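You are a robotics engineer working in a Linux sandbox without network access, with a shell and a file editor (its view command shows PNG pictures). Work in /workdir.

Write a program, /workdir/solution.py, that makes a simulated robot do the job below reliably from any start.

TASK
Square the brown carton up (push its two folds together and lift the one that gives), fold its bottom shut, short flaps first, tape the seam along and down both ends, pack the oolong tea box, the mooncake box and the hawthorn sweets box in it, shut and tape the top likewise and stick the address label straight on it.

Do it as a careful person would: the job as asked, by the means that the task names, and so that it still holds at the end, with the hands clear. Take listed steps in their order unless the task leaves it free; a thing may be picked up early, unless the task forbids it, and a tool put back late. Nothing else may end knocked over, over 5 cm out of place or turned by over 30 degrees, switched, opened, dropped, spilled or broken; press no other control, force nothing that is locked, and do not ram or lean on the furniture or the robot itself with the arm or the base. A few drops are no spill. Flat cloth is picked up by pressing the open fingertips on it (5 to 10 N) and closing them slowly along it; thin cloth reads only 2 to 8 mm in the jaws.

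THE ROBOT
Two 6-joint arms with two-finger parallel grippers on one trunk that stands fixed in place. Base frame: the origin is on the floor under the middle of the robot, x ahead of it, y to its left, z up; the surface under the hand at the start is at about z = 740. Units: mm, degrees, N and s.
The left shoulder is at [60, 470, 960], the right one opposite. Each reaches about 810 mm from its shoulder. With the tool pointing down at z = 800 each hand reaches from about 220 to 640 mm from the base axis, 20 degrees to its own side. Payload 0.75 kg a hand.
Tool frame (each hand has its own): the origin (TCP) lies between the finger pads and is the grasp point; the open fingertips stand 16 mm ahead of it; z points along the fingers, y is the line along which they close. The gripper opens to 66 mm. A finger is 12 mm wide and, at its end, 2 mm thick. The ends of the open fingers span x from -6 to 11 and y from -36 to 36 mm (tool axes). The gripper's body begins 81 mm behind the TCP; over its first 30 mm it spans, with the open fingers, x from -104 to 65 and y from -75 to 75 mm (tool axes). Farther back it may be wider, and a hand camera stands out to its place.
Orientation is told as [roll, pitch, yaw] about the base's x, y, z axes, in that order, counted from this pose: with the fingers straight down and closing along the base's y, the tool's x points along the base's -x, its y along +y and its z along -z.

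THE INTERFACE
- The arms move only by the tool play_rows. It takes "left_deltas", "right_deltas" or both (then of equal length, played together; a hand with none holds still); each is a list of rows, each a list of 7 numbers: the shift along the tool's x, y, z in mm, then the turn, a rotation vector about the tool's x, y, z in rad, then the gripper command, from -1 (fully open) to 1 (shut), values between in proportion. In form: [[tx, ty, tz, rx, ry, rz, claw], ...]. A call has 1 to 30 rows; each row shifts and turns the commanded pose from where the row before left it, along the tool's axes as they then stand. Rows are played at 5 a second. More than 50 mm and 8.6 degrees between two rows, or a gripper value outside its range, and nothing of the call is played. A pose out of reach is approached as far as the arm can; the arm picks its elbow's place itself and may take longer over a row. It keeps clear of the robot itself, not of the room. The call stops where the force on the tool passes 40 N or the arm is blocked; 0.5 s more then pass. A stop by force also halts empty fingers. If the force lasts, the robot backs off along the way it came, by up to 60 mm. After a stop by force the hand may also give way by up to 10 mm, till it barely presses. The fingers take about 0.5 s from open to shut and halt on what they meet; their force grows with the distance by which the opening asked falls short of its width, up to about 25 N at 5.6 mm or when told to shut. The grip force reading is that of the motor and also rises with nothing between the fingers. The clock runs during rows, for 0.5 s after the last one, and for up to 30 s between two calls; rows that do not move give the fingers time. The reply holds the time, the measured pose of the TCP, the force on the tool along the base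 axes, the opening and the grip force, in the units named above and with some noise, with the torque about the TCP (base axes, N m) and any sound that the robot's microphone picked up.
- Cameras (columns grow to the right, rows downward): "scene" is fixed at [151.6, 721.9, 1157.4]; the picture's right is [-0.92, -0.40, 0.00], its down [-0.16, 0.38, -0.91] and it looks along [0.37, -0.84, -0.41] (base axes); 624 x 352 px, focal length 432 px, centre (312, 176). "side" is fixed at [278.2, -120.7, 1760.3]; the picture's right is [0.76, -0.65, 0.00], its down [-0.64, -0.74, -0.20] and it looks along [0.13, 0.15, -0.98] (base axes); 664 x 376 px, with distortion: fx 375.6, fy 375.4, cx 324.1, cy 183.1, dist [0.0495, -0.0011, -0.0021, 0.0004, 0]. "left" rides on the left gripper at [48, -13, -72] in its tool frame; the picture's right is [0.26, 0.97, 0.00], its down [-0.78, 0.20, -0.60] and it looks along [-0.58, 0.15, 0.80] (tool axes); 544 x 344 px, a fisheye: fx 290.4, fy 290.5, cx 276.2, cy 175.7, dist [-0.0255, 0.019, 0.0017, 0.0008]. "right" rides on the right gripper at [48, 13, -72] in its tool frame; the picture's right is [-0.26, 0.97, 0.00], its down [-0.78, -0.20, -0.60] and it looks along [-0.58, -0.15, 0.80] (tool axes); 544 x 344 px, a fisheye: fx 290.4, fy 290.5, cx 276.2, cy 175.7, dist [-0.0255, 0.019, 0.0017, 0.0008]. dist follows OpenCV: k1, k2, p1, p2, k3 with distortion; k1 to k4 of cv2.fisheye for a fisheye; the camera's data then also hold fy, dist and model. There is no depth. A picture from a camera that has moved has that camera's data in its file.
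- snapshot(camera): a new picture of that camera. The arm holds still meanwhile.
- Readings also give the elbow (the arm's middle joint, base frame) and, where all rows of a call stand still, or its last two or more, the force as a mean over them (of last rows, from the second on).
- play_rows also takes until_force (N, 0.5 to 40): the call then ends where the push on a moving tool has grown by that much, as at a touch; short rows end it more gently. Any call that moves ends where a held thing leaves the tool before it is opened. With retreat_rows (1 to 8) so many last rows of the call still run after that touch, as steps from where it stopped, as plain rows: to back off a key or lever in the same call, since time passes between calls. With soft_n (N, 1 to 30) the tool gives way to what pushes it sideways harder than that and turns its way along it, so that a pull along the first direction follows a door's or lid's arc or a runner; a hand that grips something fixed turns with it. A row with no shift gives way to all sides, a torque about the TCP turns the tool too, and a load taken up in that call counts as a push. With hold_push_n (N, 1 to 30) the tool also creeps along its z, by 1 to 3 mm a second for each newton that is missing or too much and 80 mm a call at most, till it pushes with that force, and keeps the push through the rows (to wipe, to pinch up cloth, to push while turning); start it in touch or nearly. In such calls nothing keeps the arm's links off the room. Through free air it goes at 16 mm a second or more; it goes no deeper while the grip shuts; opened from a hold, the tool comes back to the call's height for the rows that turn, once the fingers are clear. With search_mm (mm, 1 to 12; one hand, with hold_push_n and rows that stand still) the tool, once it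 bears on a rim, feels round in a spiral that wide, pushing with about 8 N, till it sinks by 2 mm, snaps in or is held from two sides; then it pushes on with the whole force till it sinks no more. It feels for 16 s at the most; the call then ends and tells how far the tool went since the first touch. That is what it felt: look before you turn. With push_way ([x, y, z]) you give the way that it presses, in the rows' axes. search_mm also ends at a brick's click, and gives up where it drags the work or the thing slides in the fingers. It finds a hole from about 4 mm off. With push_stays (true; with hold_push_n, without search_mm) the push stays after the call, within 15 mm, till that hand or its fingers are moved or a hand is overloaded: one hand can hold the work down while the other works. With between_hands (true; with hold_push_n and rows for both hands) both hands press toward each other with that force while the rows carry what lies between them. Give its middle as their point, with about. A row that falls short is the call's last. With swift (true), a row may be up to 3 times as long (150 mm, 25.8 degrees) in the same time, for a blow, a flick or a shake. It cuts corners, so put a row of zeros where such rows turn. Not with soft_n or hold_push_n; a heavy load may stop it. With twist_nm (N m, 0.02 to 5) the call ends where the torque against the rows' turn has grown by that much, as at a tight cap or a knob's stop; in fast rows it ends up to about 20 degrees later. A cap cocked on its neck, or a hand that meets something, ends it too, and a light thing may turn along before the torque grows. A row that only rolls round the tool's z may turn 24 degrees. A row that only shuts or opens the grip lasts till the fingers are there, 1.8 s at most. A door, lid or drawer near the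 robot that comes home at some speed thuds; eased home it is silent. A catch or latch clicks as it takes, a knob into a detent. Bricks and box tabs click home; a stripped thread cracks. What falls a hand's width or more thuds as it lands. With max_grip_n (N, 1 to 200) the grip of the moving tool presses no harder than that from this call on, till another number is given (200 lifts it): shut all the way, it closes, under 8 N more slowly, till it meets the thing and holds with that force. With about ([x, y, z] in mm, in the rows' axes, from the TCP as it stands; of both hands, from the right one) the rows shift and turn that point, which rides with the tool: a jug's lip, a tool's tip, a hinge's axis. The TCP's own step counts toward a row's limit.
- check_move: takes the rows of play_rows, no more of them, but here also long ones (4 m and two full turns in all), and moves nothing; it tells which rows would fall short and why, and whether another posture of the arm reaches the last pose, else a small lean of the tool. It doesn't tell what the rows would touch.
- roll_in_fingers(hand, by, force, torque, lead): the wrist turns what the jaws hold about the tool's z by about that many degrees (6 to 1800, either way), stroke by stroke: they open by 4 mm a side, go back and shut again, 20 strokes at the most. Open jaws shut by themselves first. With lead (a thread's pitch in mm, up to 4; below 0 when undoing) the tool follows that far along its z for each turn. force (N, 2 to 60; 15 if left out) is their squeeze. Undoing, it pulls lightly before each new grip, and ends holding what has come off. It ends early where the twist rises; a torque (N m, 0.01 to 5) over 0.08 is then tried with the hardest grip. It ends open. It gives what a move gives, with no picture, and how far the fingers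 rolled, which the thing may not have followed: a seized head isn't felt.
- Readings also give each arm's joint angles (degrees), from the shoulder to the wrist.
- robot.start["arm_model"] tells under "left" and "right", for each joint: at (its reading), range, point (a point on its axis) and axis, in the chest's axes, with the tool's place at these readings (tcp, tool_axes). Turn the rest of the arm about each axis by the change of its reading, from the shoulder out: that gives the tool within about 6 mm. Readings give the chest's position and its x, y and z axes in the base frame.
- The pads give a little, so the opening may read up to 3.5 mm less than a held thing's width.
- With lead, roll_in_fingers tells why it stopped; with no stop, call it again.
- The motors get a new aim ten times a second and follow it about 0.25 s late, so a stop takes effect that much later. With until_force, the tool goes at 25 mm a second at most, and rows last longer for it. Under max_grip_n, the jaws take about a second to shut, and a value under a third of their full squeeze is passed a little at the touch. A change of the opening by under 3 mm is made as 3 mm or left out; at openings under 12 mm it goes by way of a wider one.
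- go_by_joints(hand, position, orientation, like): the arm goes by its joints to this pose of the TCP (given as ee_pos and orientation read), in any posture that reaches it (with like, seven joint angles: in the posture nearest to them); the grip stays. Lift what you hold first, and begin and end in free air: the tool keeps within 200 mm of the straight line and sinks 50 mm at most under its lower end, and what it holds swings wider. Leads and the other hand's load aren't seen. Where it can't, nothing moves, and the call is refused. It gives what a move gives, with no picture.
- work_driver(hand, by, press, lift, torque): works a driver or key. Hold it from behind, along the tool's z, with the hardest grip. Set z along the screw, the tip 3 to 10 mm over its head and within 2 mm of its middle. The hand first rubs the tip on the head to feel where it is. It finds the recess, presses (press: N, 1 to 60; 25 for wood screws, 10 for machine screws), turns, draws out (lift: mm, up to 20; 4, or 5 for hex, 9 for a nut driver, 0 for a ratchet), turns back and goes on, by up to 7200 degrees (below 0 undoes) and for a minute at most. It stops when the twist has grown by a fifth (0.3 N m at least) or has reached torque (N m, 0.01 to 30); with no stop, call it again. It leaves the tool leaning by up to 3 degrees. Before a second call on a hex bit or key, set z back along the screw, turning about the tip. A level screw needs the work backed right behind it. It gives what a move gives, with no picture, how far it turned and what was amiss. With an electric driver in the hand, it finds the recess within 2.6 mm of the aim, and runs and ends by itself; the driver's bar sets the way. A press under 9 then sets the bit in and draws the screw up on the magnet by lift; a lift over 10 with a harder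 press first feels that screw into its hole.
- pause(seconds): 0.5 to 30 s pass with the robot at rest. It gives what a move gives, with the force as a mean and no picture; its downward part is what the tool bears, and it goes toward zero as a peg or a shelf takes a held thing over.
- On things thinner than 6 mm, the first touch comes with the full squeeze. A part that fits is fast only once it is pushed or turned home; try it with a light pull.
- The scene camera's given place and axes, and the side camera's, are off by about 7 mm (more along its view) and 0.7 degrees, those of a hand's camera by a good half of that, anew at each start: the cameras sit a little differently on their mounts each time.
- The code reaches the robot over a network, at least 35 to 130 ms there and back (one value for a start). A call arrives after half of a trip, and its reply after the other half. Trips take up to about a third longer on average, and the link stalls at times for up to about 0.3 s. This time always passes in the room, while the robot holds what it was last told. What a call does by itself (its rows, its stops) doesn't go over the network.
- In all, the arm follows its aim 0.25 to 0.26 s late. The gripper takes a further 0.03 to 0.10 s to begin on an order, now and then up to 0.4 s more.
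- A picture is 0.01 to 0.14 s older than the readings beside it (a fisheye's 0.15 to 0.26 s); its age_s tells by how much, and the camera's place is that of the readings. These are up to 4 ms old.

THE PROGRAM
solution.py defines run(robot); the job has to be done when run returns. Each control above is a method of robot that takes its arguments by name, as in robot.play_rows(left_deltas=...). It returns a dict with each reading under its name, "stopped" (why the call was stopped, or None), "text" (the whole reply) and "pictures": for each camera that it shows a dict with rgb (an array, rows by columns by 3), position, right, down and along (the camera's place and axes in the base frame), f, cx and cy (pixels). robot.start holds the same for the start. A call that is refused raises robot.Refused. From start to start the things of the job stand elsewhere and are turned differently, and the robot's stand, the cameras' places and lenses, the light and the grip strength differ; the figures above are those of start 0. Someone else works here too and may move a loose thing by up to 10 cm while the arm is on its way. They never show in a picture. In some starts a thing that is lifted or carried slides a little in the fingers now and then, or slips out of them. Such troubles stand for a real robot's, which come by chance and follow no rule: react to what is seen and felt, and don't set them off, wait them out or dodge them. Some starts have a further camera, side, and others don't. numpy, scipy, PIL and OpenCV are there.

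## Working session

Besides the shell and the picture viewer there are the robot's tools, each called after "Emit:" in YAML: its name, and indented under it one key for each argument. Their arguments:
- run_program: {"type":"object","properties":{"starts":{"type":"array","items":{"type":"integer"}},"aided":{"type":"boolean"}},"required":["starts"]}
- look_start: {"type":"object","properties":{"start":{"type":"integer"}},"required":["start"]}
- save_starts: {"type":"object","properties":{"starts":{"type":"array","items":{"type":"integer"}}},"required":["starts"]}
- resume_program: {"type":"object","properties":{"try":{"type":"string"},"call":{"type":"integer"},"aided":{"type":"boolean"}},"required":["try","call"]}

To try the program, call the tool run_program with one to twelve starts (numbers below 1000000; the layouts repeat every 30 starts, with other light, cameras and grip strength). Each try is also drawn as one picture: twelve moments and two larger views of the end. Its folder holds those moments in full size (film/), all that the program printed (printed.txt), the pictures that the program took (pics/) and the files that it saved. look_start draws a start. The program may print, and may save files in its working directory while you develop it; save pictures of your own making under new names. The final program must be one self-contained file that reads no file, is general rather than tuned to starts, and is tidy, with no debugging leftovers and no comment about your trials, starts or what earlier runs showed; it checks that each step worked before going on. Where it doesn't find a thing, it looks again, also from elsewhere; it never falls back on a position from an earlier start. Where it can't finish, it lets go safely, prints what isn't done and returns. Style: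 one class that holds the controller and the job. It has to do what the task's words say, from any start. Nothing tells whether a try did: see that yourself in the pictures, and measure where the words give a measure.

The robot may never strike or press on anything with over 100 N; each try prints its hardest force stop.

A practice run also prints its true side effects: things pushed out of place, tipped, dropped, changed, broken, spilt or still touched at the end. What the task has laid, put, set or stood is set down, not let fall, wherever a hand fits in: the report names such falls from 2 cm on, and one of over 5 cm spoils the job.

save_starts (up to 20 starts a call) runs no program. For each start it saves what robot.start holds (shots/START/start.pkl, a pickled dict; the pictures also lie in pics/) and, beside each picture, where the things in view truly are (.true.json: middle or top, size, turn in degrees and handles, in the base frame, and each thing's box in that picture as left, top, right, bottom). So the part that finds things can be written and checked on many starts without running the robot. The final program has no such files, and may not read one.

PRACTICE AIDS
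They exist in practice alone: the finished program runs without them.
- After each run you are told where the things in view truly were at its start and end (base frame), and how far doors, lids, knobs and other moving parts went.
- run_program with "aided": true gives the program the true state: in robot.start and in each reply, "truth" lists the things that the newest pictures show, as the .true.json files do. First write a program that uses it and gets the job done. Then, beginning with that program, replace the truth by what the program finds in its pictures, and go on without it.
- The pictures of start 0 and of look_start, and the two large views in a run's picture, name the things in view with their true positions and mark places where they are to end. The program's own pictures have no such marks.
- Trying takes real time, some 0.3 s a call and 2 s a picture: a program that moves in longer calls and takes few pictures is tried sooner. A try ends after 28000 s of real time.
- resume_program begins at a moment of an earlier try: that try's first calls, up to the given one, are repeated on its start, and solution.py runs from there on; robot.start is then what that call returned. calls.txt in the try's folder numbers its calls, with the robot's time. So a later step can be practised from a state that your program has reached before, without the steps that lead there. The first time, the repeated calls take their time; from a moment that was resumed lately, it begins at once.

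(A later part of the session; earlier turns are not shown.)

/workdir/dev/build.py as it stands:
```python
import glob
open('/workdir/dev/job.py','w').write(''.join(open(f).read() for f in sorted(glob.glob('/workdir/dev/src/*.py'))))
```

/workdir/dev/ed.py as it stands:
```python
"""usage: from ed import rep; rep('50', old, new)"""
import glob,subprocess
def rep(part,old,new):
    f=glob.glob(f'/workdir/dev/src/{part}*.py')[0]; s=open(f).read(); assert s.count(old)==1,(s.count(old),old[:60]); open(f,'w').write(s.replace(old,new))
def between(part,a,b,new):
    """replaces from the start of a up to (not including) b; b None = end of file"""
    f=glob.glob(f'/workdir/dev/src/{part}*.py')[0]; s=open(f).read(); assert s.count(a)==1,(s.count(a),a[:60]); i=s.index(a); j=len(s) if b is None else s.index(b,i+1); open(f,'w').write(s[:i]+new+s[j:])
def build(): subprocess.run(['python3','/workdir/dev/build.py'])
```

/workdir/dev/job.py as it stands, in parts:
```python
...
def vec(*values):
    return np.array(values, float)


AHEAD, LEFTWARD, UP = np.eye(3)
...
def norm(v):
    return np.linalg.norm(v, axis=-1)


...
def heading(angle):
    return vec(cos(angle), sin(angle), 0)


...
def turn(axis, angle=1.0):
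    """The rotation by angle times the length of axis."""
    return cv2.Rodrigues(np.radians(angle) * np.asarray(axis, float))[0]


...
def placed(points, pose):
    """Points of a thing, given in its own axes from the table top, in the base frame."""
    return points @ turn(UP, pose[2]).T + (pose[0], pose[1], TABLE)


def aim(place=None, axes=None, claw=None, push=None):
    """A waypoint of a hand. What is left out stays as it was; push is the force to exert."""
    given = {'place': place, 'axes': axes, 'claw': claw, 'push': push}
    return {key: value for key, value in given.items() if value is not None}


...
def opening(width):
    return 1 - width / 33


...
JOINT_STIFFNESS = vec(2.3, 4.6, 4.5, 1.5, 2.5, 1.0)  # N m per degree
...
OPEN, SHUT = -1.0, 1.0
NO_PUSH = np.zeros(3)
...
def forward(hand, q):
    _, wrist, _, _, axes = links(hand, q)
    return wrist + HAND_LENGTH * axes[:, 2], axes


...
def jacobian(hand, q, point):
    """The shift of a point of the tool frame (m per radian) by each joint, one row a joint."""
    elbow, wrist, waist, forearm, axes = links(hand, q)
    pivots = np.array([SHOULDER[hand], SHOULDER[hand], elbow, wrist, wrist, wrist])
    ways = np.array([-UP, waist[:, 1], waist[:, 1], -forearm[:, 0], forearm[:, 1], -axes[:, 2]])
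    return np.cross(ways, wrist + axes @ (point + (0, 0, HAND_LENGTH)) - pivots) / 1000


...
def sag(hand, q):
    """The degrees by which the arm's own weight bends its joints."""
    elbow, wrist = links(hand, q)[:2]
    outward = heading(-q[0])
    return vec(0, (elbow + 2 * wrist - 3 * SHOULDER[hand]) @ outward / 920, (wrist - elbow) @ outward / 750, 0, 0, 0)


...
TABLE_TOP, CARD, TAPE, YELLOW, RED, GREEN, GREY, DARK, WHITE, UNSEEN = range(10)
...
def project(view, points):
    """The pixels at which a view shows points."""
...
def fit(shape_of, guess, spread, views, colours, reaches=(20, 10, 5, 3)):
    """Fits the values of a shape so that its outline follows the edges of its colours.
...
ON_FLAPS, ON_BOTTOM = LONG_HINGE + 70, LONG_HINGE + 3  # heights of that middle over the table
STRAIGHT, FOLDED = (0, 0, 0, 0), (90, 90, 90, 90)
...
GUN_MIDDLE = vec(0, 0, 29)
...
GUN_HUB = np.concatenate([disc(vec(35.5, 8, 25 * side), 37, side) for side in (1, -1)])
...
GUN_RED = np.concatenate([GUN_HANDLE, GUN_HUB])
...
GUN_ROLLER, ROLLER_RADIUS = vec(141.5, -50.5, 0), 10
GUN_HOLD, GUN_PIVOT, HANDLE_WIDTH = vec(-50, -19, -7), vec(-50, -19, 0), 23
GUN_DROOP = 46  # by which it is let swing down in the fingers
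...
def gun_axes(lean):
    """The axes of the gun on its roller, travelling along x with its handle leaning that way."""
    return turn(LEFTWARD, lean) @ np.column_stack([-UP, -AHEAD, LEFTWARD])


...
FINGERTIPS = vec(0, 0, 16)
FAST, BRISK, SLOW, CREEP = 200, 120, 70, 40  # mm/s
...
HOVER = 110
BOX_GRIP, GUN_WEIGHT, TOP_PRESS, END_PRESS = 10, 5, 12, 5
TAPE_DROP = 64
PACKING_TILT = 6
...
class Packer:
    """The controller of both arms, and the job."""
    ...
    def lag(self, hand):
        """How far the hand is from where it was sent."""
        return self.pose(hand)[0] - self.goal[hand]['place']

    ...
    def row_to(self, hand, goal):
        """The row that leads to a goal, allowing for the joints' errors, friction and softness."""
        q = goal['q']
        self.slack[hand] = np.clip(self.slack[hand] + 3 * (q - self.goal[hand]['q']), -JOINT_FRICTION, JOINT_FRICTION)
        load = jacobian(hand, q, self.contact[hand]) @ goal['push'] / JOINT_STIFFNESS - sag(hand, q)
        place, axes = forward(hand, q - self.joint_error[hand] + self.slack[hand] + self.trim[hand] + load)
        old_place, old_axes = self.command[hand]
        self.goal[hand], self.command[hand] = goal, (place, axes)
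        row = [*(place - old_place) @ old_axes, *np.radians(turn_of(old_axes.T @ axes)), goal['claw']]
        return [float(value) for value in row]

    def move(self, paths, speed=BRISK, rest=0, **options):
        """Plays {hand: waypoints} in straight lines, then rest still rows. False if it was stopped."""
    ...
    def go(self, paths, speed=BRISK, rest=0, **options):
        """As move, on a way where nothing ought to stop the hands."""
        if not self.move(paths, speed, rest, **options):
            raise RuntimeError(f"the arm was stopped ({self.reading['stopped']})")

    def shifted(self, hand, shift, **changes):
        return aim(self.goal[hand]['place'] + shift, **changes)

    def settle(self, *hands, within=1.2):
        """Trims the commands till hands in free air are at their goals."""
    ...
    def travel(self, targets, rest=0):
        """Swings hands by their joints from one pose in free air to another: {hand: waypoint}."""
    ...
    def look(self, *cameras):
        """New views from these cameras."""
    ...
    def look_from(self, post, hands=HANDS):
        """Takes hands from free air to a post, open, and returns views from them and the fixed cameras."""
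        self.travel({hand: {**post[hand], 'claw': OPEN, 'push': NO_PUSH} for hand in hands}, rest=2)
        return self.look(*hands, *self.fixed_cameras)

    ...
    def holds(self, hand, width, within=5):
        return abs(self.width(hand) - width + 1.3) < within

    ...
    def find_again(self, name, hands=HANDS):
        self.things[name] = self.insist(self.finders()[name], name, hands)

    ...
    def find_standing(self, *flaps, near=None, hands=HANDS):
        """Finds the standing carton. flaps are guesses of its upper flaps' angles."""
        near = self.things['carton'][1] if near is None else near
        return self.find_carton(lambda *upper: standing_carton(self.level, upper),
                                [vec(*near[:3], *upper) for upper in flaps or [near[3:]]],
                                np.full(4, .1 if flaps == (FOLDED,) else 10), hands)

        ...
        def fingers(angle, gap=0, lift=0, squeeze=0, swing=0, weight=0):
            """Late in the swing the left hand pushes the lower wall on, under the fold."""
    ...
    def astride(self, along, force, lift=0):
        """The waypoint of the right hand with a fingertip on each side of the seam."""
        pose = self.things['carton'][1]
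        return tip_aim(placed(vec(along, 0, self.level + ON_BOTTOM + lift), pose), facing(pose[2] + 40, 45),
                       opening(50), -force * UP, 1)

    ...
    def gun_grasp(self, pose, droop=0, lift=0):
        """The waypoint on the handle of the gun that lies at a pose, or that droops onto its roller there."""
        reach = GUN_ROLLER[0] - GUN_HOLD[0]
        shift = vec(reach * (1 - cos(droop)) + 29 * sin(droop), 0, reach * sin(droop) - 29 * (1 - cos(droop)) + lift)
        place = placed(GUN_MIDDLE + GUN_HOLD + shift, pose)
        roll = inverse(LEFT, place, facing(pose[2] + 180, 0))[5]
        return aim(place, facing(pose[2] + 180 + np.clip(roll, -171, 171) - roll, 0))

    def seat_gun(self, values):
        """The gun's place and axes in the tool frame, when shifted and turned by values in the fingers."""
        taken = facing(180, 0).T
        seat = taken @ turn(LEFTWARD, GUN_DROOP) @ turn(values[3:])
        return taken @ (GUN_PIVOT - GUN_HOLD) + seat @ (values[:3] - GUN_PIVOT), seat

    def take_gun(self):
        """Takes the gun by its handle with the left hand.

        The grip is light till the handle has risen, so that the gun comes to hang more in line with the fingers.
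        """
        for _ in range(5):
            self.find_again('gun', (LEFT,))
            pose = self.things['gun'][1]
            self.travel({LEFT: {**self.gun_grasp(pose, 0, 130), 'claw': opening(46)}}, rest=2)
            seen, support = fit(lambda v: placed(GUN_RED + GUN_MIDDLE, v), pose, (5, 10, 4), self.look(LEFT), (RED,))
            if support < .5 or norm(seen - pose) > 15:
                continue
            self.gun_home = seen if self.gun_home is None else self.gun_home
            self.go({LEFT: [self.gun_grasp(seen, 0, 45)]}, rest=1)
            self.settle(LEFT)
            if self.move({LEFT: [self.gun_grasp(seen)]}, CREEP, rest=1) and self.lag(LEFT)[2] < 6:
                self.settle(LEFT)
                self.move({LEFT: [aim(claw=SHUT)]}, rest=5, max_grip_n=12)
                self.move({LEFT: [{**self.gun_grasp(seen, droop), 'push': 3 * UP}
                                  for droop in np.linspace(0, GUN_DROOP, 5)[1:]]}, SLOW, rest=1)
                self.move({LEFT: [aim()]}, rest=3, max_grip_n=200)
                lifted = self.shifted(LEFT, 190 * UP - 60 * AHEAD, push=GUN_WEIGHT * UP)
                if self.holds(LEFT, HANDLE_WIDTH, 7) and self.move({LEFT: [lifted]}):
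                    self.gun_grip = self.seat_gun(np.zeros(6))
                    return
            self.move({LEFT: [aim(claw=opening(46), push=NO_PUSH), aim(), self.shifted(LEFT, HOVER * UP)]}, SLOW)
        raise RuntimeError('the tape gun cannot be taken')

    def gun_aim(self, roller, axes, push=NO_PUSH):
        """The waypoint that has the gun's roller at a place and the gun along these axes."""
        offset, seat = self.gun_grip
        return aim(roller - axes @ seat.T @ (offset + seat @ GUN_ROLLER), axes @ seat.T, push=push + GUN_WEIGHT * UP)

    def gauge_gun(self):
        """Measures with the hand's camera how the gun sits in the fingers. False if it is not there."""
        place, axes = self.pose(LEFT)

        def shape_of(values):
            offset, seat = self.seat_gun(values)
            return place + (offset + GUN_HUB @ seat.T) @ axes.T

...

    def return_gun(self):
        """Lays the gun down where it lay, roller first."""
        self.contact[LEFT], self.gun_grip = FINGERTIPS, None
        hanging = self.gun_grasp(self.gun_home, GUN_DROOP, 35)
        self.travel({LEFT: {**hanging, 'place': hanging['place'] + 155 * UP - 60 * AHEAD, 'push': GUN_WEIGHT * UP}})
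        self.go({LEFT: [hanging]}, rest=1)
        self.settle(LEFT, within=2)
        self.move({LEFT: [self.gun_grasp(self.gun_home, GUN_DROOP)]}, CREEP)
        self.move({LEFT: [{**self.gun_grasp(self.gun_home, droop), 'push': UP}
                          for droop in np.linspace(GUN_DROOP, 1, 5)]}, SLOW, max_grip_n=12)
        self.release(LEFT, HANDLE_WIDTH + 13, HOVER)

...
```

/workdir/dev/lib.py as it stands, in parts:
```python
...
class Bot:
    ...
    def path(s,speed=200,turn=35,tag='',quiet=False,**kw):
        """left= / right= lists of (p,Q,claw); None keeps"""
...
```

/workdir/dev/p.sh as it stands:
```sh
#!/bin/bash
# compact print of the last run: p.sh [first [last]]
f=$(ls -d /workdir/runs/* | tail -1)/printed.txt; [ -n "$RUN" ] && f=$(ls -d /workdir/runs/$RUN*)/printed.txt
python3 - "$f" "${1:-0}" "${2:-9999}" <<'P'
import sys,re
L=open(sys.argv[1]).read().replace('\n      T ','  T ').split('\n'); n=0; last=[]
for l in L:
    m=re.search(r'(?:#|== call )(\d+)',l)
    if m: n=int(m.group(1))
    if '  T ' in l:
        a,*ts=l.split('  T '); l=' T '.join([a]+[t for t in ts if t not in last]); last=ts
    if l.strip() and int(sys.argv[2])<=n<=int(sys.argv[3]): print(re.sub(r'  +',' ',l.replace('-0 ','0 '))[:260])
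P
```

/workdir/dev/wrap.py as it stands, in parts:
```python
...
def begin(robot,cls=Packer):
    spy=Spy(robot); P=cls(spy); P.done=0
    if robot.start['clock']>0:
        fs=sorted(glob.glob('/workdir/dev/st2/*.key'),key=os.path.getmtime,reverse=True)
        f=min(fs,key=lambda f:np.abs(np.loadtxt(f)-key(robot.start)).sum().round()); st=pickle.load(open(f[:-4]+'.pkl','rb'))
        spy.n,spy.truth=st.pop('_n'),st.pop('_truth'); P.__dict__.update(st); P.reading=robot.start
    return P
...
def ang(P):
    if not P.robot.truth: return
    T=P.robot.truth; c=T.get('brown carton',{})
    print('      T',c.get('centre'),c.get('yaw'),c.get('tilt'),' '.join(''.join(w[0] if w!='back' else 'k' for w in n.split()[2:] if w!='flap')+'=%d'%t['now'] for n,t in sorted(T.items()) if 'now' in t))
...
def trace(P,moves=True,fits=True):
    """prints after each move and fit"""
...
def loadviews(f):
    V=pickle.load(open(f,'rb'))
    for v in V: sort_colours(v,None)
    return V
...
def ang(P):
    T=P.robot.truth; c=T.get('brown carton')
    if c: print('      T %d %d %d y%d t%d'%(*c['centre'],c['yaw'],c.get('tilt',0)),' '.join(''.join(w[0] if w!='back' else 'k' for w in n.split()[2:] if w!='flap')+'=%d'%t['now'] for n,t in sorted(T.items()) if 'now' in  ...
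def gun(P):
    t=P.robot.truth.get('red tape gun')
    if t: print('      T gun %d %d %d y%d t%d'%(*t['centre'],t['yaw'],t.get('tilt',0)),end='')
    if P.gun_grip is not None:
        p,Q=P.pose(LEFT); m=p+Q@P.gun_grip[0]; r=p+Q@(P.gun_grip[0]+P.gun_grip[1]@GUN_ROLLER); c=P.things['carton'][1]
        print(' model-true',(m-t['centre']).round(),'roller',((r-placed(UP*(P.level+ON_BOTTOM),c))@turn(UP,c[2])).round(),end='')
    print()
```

```bash
cd /workdir; python3 - <<'E'
import sys; sys.path.insert(0,'dev')
from ed import *
rep('30',"BOX_GRIP, GUN_WEIGHT, TOP_PRESS, END_PRESS = 10, 5, 12, 5\nTAPE_DROP = 64","BOX_GRIP, GUN_WEIGHT, TOP_PRESS, END_PRESS = 10, 5, 11, 8\nTAPE_DROP = 70")
rep('30',"""        load = jacobian(hand, q, self.contact[hand]) @ goal['push'] / JOINT_STIFFNESS - sag(hand, q)
        place, axes = forward(hand, q - self.joint_error[hand] + self.slack[hand] + self.trim[hand] + load)
""","""        torque = jacobian(hand, q, self.contact[hand]) @ goal['push']
        if hand == LEFT and self.gun_grip is not None:
            torque += jacobian(hand, q, self.gun_grip[0]) @ UP * GUN_WEIGHT
        bend = torque / JOINT_STIFFNESS - sag(hand, q)
        place, axes = forward(hand, q - self.joint_error[hand] + self.slack[hand] + self.trim[hand] + bend)
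""")
rep('20',"GUN_HOLD, GUN_PIVOT, HANDLE_WIDTH = vec(-50, -19, -7), vec(-50, -19, 0), 23","GUN_HOLD, GUN_PIVOT, HANDLE_WIDTH = vec(-50, -19, -7), vec(-54, -19, 12), 23")
between('60',"    def take_gun(self):","    def return_gun(self):",'''    def take_gun(self):
        """Takes the gun by its handle with the left hand.

        The grip is light till the handle has risen, so that the gun comes to hang more in line with the fingers.
        """
        for _ in range(5):
            self.find_again('gun', (LEFT,))
            pose = self.things['gun'][1]
            self.travel({LEFT: {**self.gun_grasp(pose, 0, 130), 'claw': opening(46)}}, rest=2)
            seen, support = fit(lambda v: placed(GUN_RED + GUN_MIDDLE, v), pose, (5, 10, 4), self.look(LEFT), (RED,))
            if support < .5 or norm(seen - pose) > 15:
                continue
            self.gun_home = seen if self.gun_home is None else self.gun_home
            self.go({LEFT: [self.gun_grasp(seen, 0, 45)]}, rest=1)
            self.settle(LEFT)
            if self.move({LEFT: [self.gun_grasp(seen)]}, CREEP, rest=1) and self.lag(LEFT)[2] < 6:
                self.settle(LEFT)
                self.move({LEFT: [aim(claw=SHUT)]}, rest=5, max_grip_n=12)
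                self.move({LEFT: [{**self.gun_grasp(seen, droop), 'push': 3 * UP}
                                  for droop in np.linspace(0, GUN_DROOP, 5)[1:]]}, SLOW, rest=1)
                self.move({LEFT: [aim()]}, rest=3, max_grip_n=200)
                self.gun_grip = self.seat_gun(np.zeros(6))
                lifted = self.shifted(LEFT, 190 * UP - 60 * AHEAD, push=NO_PUSH)
                if self.holds(LEFT, HANDLE_WIDTH, 7) and self.move({LEFT: [lifted]}):
                    return
            self.gun_grip = None
            self.move({LEFT: [aim(claw=opening(46), push=NO_PUSH), aim(), self.shifted(LEFT, HOVER * UP)]}, SLOW)
        raise RuntimeError('the tape gun cannot be taken')

    def gauge_gun(self):
        """Measures how the gun sits in the fingers. False if it is not there."""
        place, axes = self.pose(LEFT)

        def shape_of(values):
            offset, seat = self.seat_gun(values)
            return place + (offset + GUN_HUB @ seat.T) @ axes.T

        views = self.look(RIGHT, 'scene')
        values, support = fit(shape_of, np.zeros(6), (6, 2, 2, .5, 5, .3), views, (RED,), (40, 20, 8, 3))
        self.gun_grip = self.seat_gun(values)
        self.contact[LEFT] = self.gun_grip[0] + self.gun_grip[1] @ GUN_ROLLER
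        return support > .4

    def rolling(self, along, height, lean, aside=0, forward=0, down=0):
        """The waypoint that has the roller's middle at a place by the seam, and pushes it along the seam and down."""
        pose = self.things['carton'][1]
        body = turn(UP, pose[2])
        axes = body @ gun_axes(lean) @ self.gun_grip[1].T
        roller = placed(vec(along, aside, self.level + ON_BOTTOM + height), pose)
        return aim(roller - axes @ self.contact[LEFT], axes, push=body @ vec(forward, 0, -down))

    def roller(self):
        """Where the roller's middle is: (along, aside, height), from the middle of the seam."""
        pose = self.things['carton'][1]
        place, axes = self.pose(LEFT)
        return (place + axes @ self.contact[LEFT] - placed(UP * (self.level + ON_BOTTOM), pose)) @ turn(UP, pose[2])

    def round_corner(self, waypoints, way):
        """Goes through waypoints one by one till the roller, which is pushed one way, slips round a corner."""
        start = self.roller()
        for waypoint in waypoints:
            self.go({LEFT: [waypoint]}, CREEP)
            if (self.roller() - start) @ way > 6:
                return self.roller()
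        raise RuntimeError("the roller does not find the carton's edge")

    def lay_tape(self):
        """Rolls one strip up the near end, along the seam and down the far end, and tears it off."""
        end, top = 103 + ROLLER_RADIUS, ROLLER_RADIUS
        self.travel({LEFT: self.rolling(40, 45, 0, 170)}, rest=2)
        self.gauge_gun()
        self.go({LEFT: [self.rolling(-132, 30, 0, 70), self.rolling(-132, 0, -3, 30),
                        self.rolling(-132, -TAPE_DROP, -5)]}, rest=1)
        self.settle(LEFT, within=4)
        self.go({LEFT: [self.rolling(-end, -TAPE_DROP, -5, forward=END_PRESS)]}, CREEP, rest=1)
        self.go({LEFT: [self.rolling(-end, -12, -5, forward=END_PRESS)]}, CREEP, rest=1)
        along, _, height = self.round_corner([self.rolling(-end, rise, -5, forward=END_PRESS) for rise in range(-8, 36, 4)], AHEAD)
        along = max(along, -90)
        self.go({LEFT: [self.rolling(along, top, -3, down=TOP_PRESS)]}, CREEP, rest=1)
        self.go({RIGHT: [self.astride(50, 0, 20), self.shifted(RIGHT, vec(0, -150, 70), push=NO_PUSH)]})
        self.top_run()
        self.go({RIGHT: [self.astride(-70, 0, 40), self.astride(-70, 0, 15)]})
        self.go({RIGHT: [self.astride(-70, 0), self.astride(-70, 15)]}, CREEP)
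        self.go({LEFT: [self.rolling(75, top, 30, down=8), self.rolling(90, top, 55, down=6)]}, CREEP, rest=1)
        along, _, height = self.round_corner([self.rolling(along, top, 58, down=6) for along in range(94, 140, 4)], -UP)
        self.go({LEFT: [self.rolling(end, height, 65, forward=-END_PRESS),
                        self.rolling(end, -TAPE_DROP, 68, forward=-END_PRESS)]}, CREEP, rest=1)
        self.go({LEFT: [self.rolling(135, -TAPE_DROP, 60), self.rolling(215, -TAPE_DROP + 20, 40)]}, SLOW)
        self.go({LEFT: [self.rolling(200, 30, 30)], RIGHT: [self.astride(-70, 0, 90)]})

''')
rep('60',"""        self.contact[LEFT], self.gun_grip = FINGERTIPS, None
        hanging = self.gun_grasp(self.gun_home, GUN_DROOP, 35)
        self.travel({LEFT: {**hanging, 'place': hanging['place'] + 155 * UP - 60 * AHEAD, 'push': GUN_WEIGHT * UP}})
        self.go({LEFT: [hanging]}, rest=1)
        self.settle(LEFT, within=2)
        self.move({LEFT: [self.gun_grasp(self.gun_home, GUN_DROOP)]}, CREEP)
""","""        hanging = self.gun_grasp(self.gun_home, GUN_DROOP, 35)
        self.travel({LEFT: {**hanging, 'place': hanging['place'] + 155 * UP - 60 * AHEAD}})
        self.go({LEFT: [hanging]}, rest=1)
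        self.contact[LEFT], self.gun_grip = FINGERTIPS, None
        self.move({LEFT: [{**self.gun_grasp(self.gun_home, GUN_DROOP), 'push': 3 * UP}]}, CREEP)
""")
build()
E
python3 - <<'E'
import sys; sys.path.insert(0,'/workdir/dev')
from job import *
P=Packer.__new__(Packer)
o,s=P.seat_gun(np.zeros(6)); print(o)
import job
job.GUN_PIVOT=vec(-50,-19,0); o0,s0=P.seat_gun(np.zeros(6)); print(o0, (o-o0)@s)
E
cat > solution.py <<'E'
import sys; sys.path.insert(0,'/workdir/dev')
from wrap import *
def run(robot):
    P=begin(robot); trace(P,True); P.extra=lambda:(ang(P),gun(P)); self=P
    def top_run():
        self.go({LEFT: [self.rolling(-50, 10, 0, down=11)]}, CREEP)
        self.go({LEFT: [self.rolling(-50, 18, 0),self.rolling(-15, 18, 0),self.rolling(-15, 10, 0,down=11)]}, CREEP)
        self.go({LEFT: [self.rolling(60, 10, 5, down=11)]}, CREEP)
    P.top_run=top_run
    P.verbose=False; self.find_standing(FOLDED, hands=(LEFT,)); self.take_gun(); P.verbose=True
    try: self.lay_tape()
    except Exception as e: print('FAIL',e)
    P.verbose=False; self.return_gun(); gun(P)
    P.look_from(REST); P.look_from(ELSEWHERE[0]); print('\n'*3000)
E
```

```text
[ 24.8794744  -19.          28.18024966]
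[ 34.73291852 -19.          28.96699002] [-7.41071109e+00  1.20669888e-15 -6.54145876e+00]
```

```bash
cd /workdir; sed -i 's/vec(-54, -19, 12), 23/vec(-46, -19, -13), 23/' dev/src/20_things.py; python3 dev/build.py
```

```text
(no output)
```

Emit:
resume_program:
  try: "053_start7"
  call: 168
  aided: true

```text
start 7: the program crashed; ended at 377 s after 69 calls; force stops 0; side effects: pc gun is still touched; picture: runs/059_start7/film.png
truly, at the start (base frame, mm): brown carton middle [420.0, 109.0, 742.0], turned -88.0 degrees; oolong tea box middle [336.0, -268.0, 760.0], turned 60.0 degrees; brown carton inside top [375.0, 107.0, 813.0], turned -88.0 degrees; mooncake box middle [459.0, -354.0, 758.0], turned 76.0 degrees; hawthorn sweets box middle [320.0, -436.0, 756.0], turned -87.0 degrees; address label middle [651.0, -282.0, 815.0], turned -79.0 degrees; brown carton left bottom flap middle [336.0, 135.0, 748.0], turned to 0.0 degrees (shut 90.0, open 0.0); brown carton front bottom flap middle [334.0, 105.0, 742.0], turned to 0.0 degrees (shut 90.0, open 0.0); brown carton left wall middle [419.0, 139.0, 748.0], turned to 2.0 degrees (shut 90.0, open 0.0); brown carton back bottom flap middle [339.0, -35.0, 751.0], turned to 0.0 degrees (shut 90.0, open 0.0); brown carton back wall middle [426.0, -31.0, 751.0], turned to 178.0 degrees (shut 90.0, open 0.0); brown carton right bottom flap middle [345.0, -65.0, 744.0], turned to -0.0 degrees (shut 90.0, open 0.0); brown carton left top flap middle [501.0, 142.0, 748.0], turned to 0.0 degrees (shut 90.0, open 0.0); brown carton front top flap middle [506.0, 112.0, 742.0], turned to 0.0 degrees (shut 90.0, open 0.0); brown carton right wall middle [427.0, -62.0, 744.0], turned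 to 2.0 degrees (shut 90.0, open 0.0); brown carton back top flap middle [512.0, -28.0, 751.0], turned to 0.0 degrees (shut 90.0, open 0.0)
truly, at the end (base frame, mm): brown carton middle [422.0, 288.0, 861.0], turned -115.0 degrees; oolong tea box middle [294.0, -269.0, 760.0], turned 119.0 degrees; brown carton inside top [487.0, 257.0, 906.0], turned -115.0 degrees; mooncake box middle [459.0, -354.0, 758.0], turned 76.0 degrees; hawthorn sweets box middle [320.0, -436.0, 756.0], turned -87.0 degrees; address label middle [651.0, -282.0, 815.0], turned -79.0 degrees; red tape gun middle [518.0, 200.0, 1027.0], turned -133.0 degrees; brown carton back bottom flap middle [527.0, 239.0, 934.0], turned to 52.1 degrees (shut 90.0, open 0.0); brown carton left bottom flap middle [515.0, 317.0, 910.0], turned to 87.1 degrees (shut 90.0, open 0.0); brown carton front bottom flap middle [445.0, 277.0, 936.0], turned to 47.0 degrees (shut 90.0, open 0.0); brown carton right bottom flap middle [459.0, 198.0, 910.0], turned to 86.7 degrees (shut 90.0, open 0.0); brown carton back wall middle [552.0, 227.0, 861.0], turned to 89.8 degrees (shut 90.0, open 0.0); brown carton left wall middle [530.0, 350.0, 861.0], turned to 90.2 degrees (shut 90.0, open 0.0); brown carton right wall middle [444.0, 165.0, 861.0], turned to 90.2 degrees (shut 90.0, open 0.0); brown carton back top flap middle [552.0, 227.0, 775.0], turned to -0.0 degrees (shut 90.0, open 0.0); brown carton right top flap middle [444.0, 165.0, 779.0], turned to 0.0 degrees (shut 90.0, open 0.0)
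truly, parts that move: brown carton left bottom flap turns from 90 (shut) to 0 (open) degrees: 0 at the start, 0 to 90.2 on the way, 87.1 at the end; brown carton front bottom flap turns from 90 (shut) to 0 (open) degrees: 0 at the start, 0 to 90.3 on the way, 47 at the end; brown carton left wall turns from 90 (shut) to 0 (open) degrees: 2 at the start, 2 to 92.6 on the way, 90.2 at the end; brown carton back bottom flap turns from 90 (shut) to 0 (open) degrees: 0 at the start, 0 to 89.5 on the way, 52.1 at the end; brown carton back wall turns from 90 (shut) to 0 (open) degrees: 178 at the start, 87.4 to 178 on the way, 89.8 at the end; brown carton right bottom flap turns from 90 (shut) to 0 (open) degrees: -0 at the start, -0 to 90.4 on the way, 86.7 at the end; brown carton left top flap turns from 90 (shut) to 0 (open) degrees: 0 at the start, 0 to 0 on the way, -0 at the end; brown carton front top flap turns from 90 (shut) to 0 (open) degrees: 0 at the start, 0 to 6.2 on the way, 0.7 at the end
  T 416 278 861 y-116 t90 kb=52 fb=47 lb=87 lw=90 rb=86
      T gun 510 192 1025 y-134 t90 model-true [-2. -5. -1.] roller [134.   4. -11.]
  #233 round_corner:1368 l 564 224 1041 lag 2 2 -17 F -7 1 -4 w 21.8
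      T 418 281 861 y-115 t90 kb=52 fb=47 lb=87 lw=90 rb=86
      T gun 514 194 1025 y-134 t90 model-true [-2. -5. -1.] roller [138.   3. -11.]
  #234 round_corner:1368 l 567 227 1042 lag 3 3 -16 F -7 1 -5 w 21.8
      T 420 285 861 y-115 t90 kb=52 fb=47 lb=87 lw=90 rb=86
      T gun 516 198 1026 y-134 t90 model-true [-2. -5. -1.] roller [142.   3. -11.]
  #235 round_corner:1368 l 569 230 1042 lag 2 2 -16 F -7 1 -4 w 21.8
      T 422 288 861 y-115 t90 kb=52 fb=47 lb=87 lw=90 rb=86
      T gun 519 201 1026 y-134 t90 model-true [-2. -5. -1.] roller [146.   3. -11.]
FAIL the roller does not find the carton's edge
Traceback (most recent call last):
  File "solution.py", line 13, in run
    P.verbose=False; self.return_gun(); gun(P)
                     ~~~~~~~~~~~~~~~^^
  File "/workdir/dev/job.py", line 1400, in return_gun
    self.travel({LEFT: {**hanging, 'place': hanging['place'] + 155 * UP - 60 * AHEAD}})
    ~~~~~~~~~~~^^^^^^^^^^^^^^^^^^^^^^^^^^^^^^^^^^^^^^^^^^^^^^^^^^^^^^^^^^^^^^^^^^^^^^^^
  File "/workdir/dev/job.py", line 676, in travel
    self.go({hand: [{**targets[hand], **aim(*pose)} for pose in path[1:]] for hand, path in paths.items()},
    ~~~~~~~^^^^^^^^^^^^^^^^^^^^^^^^^^^^^^^^^^^^^^^^^^^^^^^^^^^^^^^^^^^^^^^^^^^^^^^^^^^^^^^^^^^^^^^^^^^^^^^^
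  File "/workdir/dev/job.py", line 614, in go
    if not self.move(paths, speed, rest, **options):
           ~~~~~~~~~^^^^^^^^^^^^^^^^^^^^^^^^^^^^^^^
  File "/workdir/dev/wrap.py", line 75, in m
    r=mv(paths,*a,**k); fr=sys._getframe(1)
  File "/workdir/dev/job.py", line 603, in move
    self.reading = self.robot.play_rows(**rows, **options)
                   ~~~~~~~~~~~~~~~~~~~~^^^^^^^^^^^^^^^^^^^
  File "/workdir/dev/wrap.py", line 12, in call
    r=getattr(s.r,k)(**kw); s.n+=1; s.note(r)
Refused: row 1 steps farther than a row can; nothing moved
```

```bash
cd /workdir; dev/p.sh
```

```text
 fit find_carton [363.8 17. 49.3 90. 90. 90. 90. ] 0.79
 fit find_gun [436.5 355.4 12.6] 0.70
 fit take_gun [438.1 355.7 11.9] 0.86
 !!#185 ['stopped in row 8 (left hand): the held thing left the tool; the commanded pose is now the measured one']
 fit find_gun [451. 334.1 14.6] 0.70
 fit take_gun [452.8 334.4 13.6] 0.88
 #205 lay_tape:1376 l 253 166 973 lag 1 0 1 F 2 -4 -4 w 21.8 T 308 67 861 y-129 t90 kb=79 fb=85 ft=4 lb=89 lw=89 rb=89 T gun 233 162 917 y-74 t91 model-true [-1. -3. 3.] roller [ 72. 193. -137.]
 fit gauge_gun [ 6.6 0.1 4.5 -3.6 2.8 0. ] 0.84
 #208 lay_tape:1378 l 257 -129 1050 lag -2 2 8 F 0 -1 -2 w 21.8 T 308 64 861 y-128 t90 kb=78 fb=85 ft=4 lb=89 lw=89 rb=89 T gun 239 -126 997 y77 t88 model-true [-4. -3. -8.] roller [-133. 2. -63.]
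 #209 lay_tape:1380 l 259 -131 1042 lag 0 0 0 F 0 -3 -1 w 21.8 T gun 241 -128 989 y75 t88 model-true [-4. -3. -8.] roller [-132. -1. -71.]
 #210 lay_tape:1381 l 282 -112 1028 lag 11 5 -15 F -1 -14 -2 w 22.4 T 311 68 861 y-128 t90 kb=78 fb=84 ft=4 lb=89 lw=87 rb=89 T gun 262 -111 975 y125 t87 model-true [-2. 0. -8.] roller [-100. -2. -84.]
 #211 lay_tape:1382 l 285 -110 1095 lag 15 7 -5 F -5 7 -10 w 22.7 T 312 71 862 y-128 t90 kb=77 fb=84 ft=4 lb=89 lw=87 rb=89 T gun 265 -109 1042 y134 t88 model-true [-1. -1. -8.] roller [-98. -5. -17.]
 #212 round_corner:1368 l 285 -110 1100 lag 14 6 -5 F -4 7 -9 w 22.7 T gun 266 -109 1046 y131 t88 model-true [-2. -1. -7.] roller [-98. -5. -12.]
 #213 round_corner:1368 l 286 -110 1105 lag 15 6 -4 F -5 8 -8 w 22.7 T gun 266 -110 1051 y129 t88 model-true [-2. -0. -8.] roller [-97. -6. -8.]
 #214 round_corner:1368 l 288 -110 1112 lag 17 7 -1 F -4 8 -7 w 22.7 T 312 71 861 y-128 t90 kb=76 fb=84 ft=4 lb=89 lw=87 rb=89 T gun 269 -108 1058 y115 t88 model-true [-1. -1. -8.] roller [-93. -8. -0.]
 #215 round_corner:1368 l 290 -109 1113 lag 19 7 -4 F -4 7 -8 w 22.7 T gun 270 -108 1059 y112 t88 model-true [-1. -0. -7.] roller [-91. -8. 1.]
 #216 lay_tape:1385 l 286 -101 1088 lag -4 -8 -36 F 2 -13 0 w 22.7 T gun 263 -100 1036 y155 t85 model-true [-2. 0. -7.] roller [-97. 10. -24.]
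 #217 lay_tape:1386 r 411 -104 1016 lag 5 2 15 F 4 4 0 w 50.6 T 314 89 861 y-129 t90 kb=52 fb=53 ft=4 lb=89 lw=87 rb=89 T gun 267 -96 1035 y121 t85 model-true [-3. -2. -6.] roller [-92. 9. -24.]
 #218 top_run:6 l 325 -62 1091 lag 1 -7 -35 F 3 -9 -2 w 21.8 T 343 121 861 y-129 t90 kb=52 fb=53 ft=4 lb=89 lw=87 rb=89 T gun 300 -60 1038 y148 t85 model-true [-2. -2. -6.] roller [-50. 7. -23.]
 #219 top_run:7 l 348 -31 1119 lag 2 -2 -7 F 2 -6 8 w 21.8 T 354 137 861 y-127 t90 kb=52 fb=53 ft=4 lb=88 lw=87 rb=88 T gun 325 -31 1065 y171 t88 model-true [-3. -4. -6.] roller [-16. -2. 3.]
 #220 top_run:8 l 402 35 1122 lag -5 -6 -7 F 2 -8 8 w 21.8 T 376 176 861 y-121 t90 kb=51 fb=53 ft=4 lb=88 lw=92 rb=90 T gun 375 32 1069 y-148 t88 model-true [-3. -4. -5.] roller [50. 2. 3.]
 #221 lay_tape:1388 r 323 -37 965 lag 5 6 20 F 1 0 2 w 50.6 T 376 176 861 y-121 t90 kb=51 fb=53 lb=88 lw=92 rb=90
 #222 lay_tape:1389 r 320 -42 927 lag 2 2 -4 F 0 2 1 w 50.6 T gun 375 32 1069 y-147 t88 model-true [-3. -4. -5.] roller [50. 2. 3.]
 #223 lay_tape:1390 l 533 189 1049 lag 2 3 -17 F -6 1 -5 w 21.8 T 404 247 861 y-116 t90 kb=52 fb=47 lb=87 lw=90 rb=86 T gun 483 160 1030 y-134 t90 model-true [-2. -5. -2.] roller [ 98. 3. -12.]
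 #224 round_corner:1368 l 539 197 1041 lag 1 3 -18 F -6 1 -4 w 21.8 T 404 253 861 y-116 t90 kb=52 fb=47 lb=87 lw=90 rb=86 T gun 489 167 1025 y-133 t90 model-true [-2. -4. -2.] roller [102. 4. -13.]
 #225 round_corner:1368 l 543 200 1041 lag 2 3 -17 F -7 0 -4 w 21.8 T 404 254 861 y-116 t90 kb=52 fb=47 lb=87 lw=90 rb=86 T gun 492 170 1026 y-133 t91 model-true [-1. -4. -2.] roller [106. 2. -11.]
 #226 round_corner:1368 l 545 203 1042 lag 2 3 -16 F -6 -1 -5 w 21.8 T 406 258 861 y-116 t90 kb=52 fb=47 lb=87 lw=90 rb=86 T gun 494 173 1026 y-134 t90 model-true [-1. -4. -1.] roller [110. 4. -11.]
 #227 round_corner:1368 l 548 207 1041 lag 2 3 -17 F -7 1 -4 w 21.8 T 408 262 861 y-116 t90 kb=52 fb=47 lb=87 lw=90 rb=86 T gun 498 177 1026 y-134 t90 model-true [-2. -5. -2.] roller [115. 4. -12.]
 #228 round_corner:1368 l 551 209 1041 lag 2 3 -17 F -7 1 -5 w 21.8 T 410 265 861 y-116 t90 kb=52 fb=47 lb=87 lw=90 rb=86 T gun 500 180 1026 y-134 t90 model-true [-1. -5. -2.] roller [118. 4. -11.]
 #229 round_corner:1368 l 553 211 1041 lag 2 1 -17 F -7 0 -5 w 21.8 T 411 267 861 y-116 t90 kb=52 fb=47 lb=87 lw=90 rb=86 T gun 503 181 1026 y-134 t90 model-true [-2. -5. -2.] roller [121. 2. -11.]
 #230 round_corner:1368 l 556 214 1042 lag 2 2 -17 F -6 1 -5 w 21.8 T 413 270 861 y-116 t90 kb=52 fb=47 lb=87 lw=90 rb=86 T gun 505 185 1026 y-134 t90 model-true [-2. -5. -2.] roller [125. 3. -11.]
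 #231 round_corner:1368 l 559 217 1041 lag 2 2 -17 F -7 0 -6 w 21.8 T 415 274 861 y-116 t90 kb=52 fb=47 lb=87 lw=90 rb=86 T gun 508 188 1025 y-134 t90 model-true [-1. -5. -1.] roller [129. 3. -12.]
 #232 round_corner:1368 l 561 221 1041 lag 2 3 -17 F -5 1 -4 w 21.8 T 416 278 861 y-116 t90 kb=52 fb=47 lb=87 lw=90 rb=86 T gun 510 192 1025 y-134 t90 model-true [-2. -5. -1.] roller [134. 4. -11.]
 #233 round_corner:1368 l 564 224 1041 lag 2 2 -17 F -7 1 -4 w 21.8 T 418 281 861 y-115 t90 kb=52 fb=47 lb=87 lw=90 rb=86 T gun 514 194 1025 y-134 t90 model-true [-2. -5. -1.] roller [138. 3. -11.]
 #234 round_corner:1368 l 567 227 1042 lag 3 3 -16 F -7 1 -5 w 21.8 T 420 285 861 y-115 t90 kb=52 fb=47 lb=87 lw=90 rb=86 T gun 516 198 1026 y-134 t90 model-true [-2. -5. -1.] roller [142. 3. -11.]
 #235 round_corner:1368 l 569 230 1042 lag 2 2 -16 F -7 1 -4 w 21.8 T 422 288 861 y-115 t90 kb=52 fb=47 lb=87 lw=90 rb=86 T gun 519 201 1026 y-134 t90 model-true [-2. -5. -1.] roller [146. 3. -11.]
FAIL the roller does not find the carton's edge
Traceback (most recent call last):
 File "solution.py", line 13, in run
 P.verbose=False; self.return_gun(); gun(P)
 ~~~~~~~~~~~~~~~^^
 File "/workdir/dev/job.py", line 1400, in return_gun
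 self.travel({LEFT: {**hanging, 'place': hanging['place'] + 155 * UP - 60 * AHEAD}})
 ~~~~~~~~~~~^^^^^^^^^^^^^^^^^^^^^^^^^^^^^^^^^^^^^^^^^^^^^^^^^^^^^^^^^^^^^^^^^^^^^^^^
 File "/workdir/dev/job.py", line 676, in travel
 self.go({hand: [{**targets[hand], **aim(*pose)} for pose in path[1:]] for hand, path in paths.items()},
 ~~~~~~~^^^^^^^^^^^^^^^^^^^^^^^^^^^^^^^^^^^^^^^^^^^^^^^^^^^^^^^^^^^^^^^^^^^^^^^^^^^^^^^^^^^^^^^^^^^^^^^^
 File "/workdir/dev/job.py", line 614, in go
 if not self.move(paths, speed, rest, **options):
 ~~~~~~~~~^^^^^^^^^^^^^^^^^^^^^^^^^^^^^^^
 File "/workdir/dev/wrap.py", line 75, in m
 r=mv(paths,*a,**k); fr=sys._getframe(1)
 File "/workdir/dev/job.py", line 603, in move
 self.reading = self.robot.play_rows(**rows, **options)
 ~~~~~~~~~~~~~~~~~~~~^^^^^^^^^^^^^^^^^^^
 File "/workdir/dev/wrap.py", line 12, in call
 r=getattr(s.r,k)(**kw); s.n+=1; s.note(r)
Refused: row 1 steps farther than a row can; nothing moved
```

```bash
cd /workdir; sed -n '/^ *1[78][0-9]/p' runs/059_start7/calls.txt | cut -c1-150 | tail -12; ls runs/059_start7/pics runs/059_start7/film; python3 - <<'E'
import sys,pickle
sys.path.insert(0,'dev')
from wrap import *
V=loadviews('runs/058_start7/views213.pkl'); v=[w for w in V if w['camera']=='scene'][0]
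ang_=-171+180; c=vec(598,305,0)-71.5*heading(ang_+90); pose=vec(c[0],c[1],ang_)
ys,zs=np.meshgrid(np.arange(80,-80,-.4),np.arange(185,40,-.4))
pts=placed(np.dstack([0*ys-103,ys,zs]),pose); px=project(v,pts).astype(np.float32)
im=cv2.remap(v['rgb'][...,::-1],px[...,0],px[...,1],cv2.INTER_CUBIC)
for h in range(0,120,20): cv2.line(im,(0,int((10+h)/.4)),(20,int((10+h)/.4)),(255,0,255)); cv2.putText(im,str(h),(22,int((10+h)/.4)+4),0,.4,(255,0,255))
import glob
f=[cv2.imread(x) for x in sorted(glob.glob('runs/059_start7/film/*'))]
W=np.zeros((800,1280,3),np.uint8); W[:im.shape[0],:im.shape[1]]=im; W[:400,640:]=f[-1][:400,:640]; W[400:,:640]=f[5][:400,:640]; W[400:,640:]=f[7][:400,:640]
cv2.imwrite('v/a.png',W)
E
```

```text
178 277.7 s snapshot
179 279.3 s play_rows
180 280.3 s play_rows
181 282.2 s play_rows
182 283.2 s play_rows
183 284.2 s play_rows
184 287.3 s play_rows
185 290.2 s play_rows
186 291.6 s play_rows
187 294.6 s play_rows
188 295.4 s go_by_joints
189 300.8 s play_rows
runs/059_start7/film:
00_263s.png
01_268s.png
02_272s.png
03_272s.png
04_287s.png
05_301s.png
06_318s.png
07_331s.png
08_348s.png
09_348s.png
10_367s.png
11_377s.png

runs/059_start7/pics:
203_left.json
203_left.png
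204_scene.json
204_scene.png
205_side.json
205_side.png
207_left.json
207_left.png
208_scene.json
208_scene.png
209_side.json
209_side.png
211_left.json
211_left.png
224_left.json
224_left.png
225_scene.json
225_scene.png
226_side.json
226_side.png
228_left.json
228_left.png
241_right.json
241_right.png
242_scene.json
242_scene.png
```

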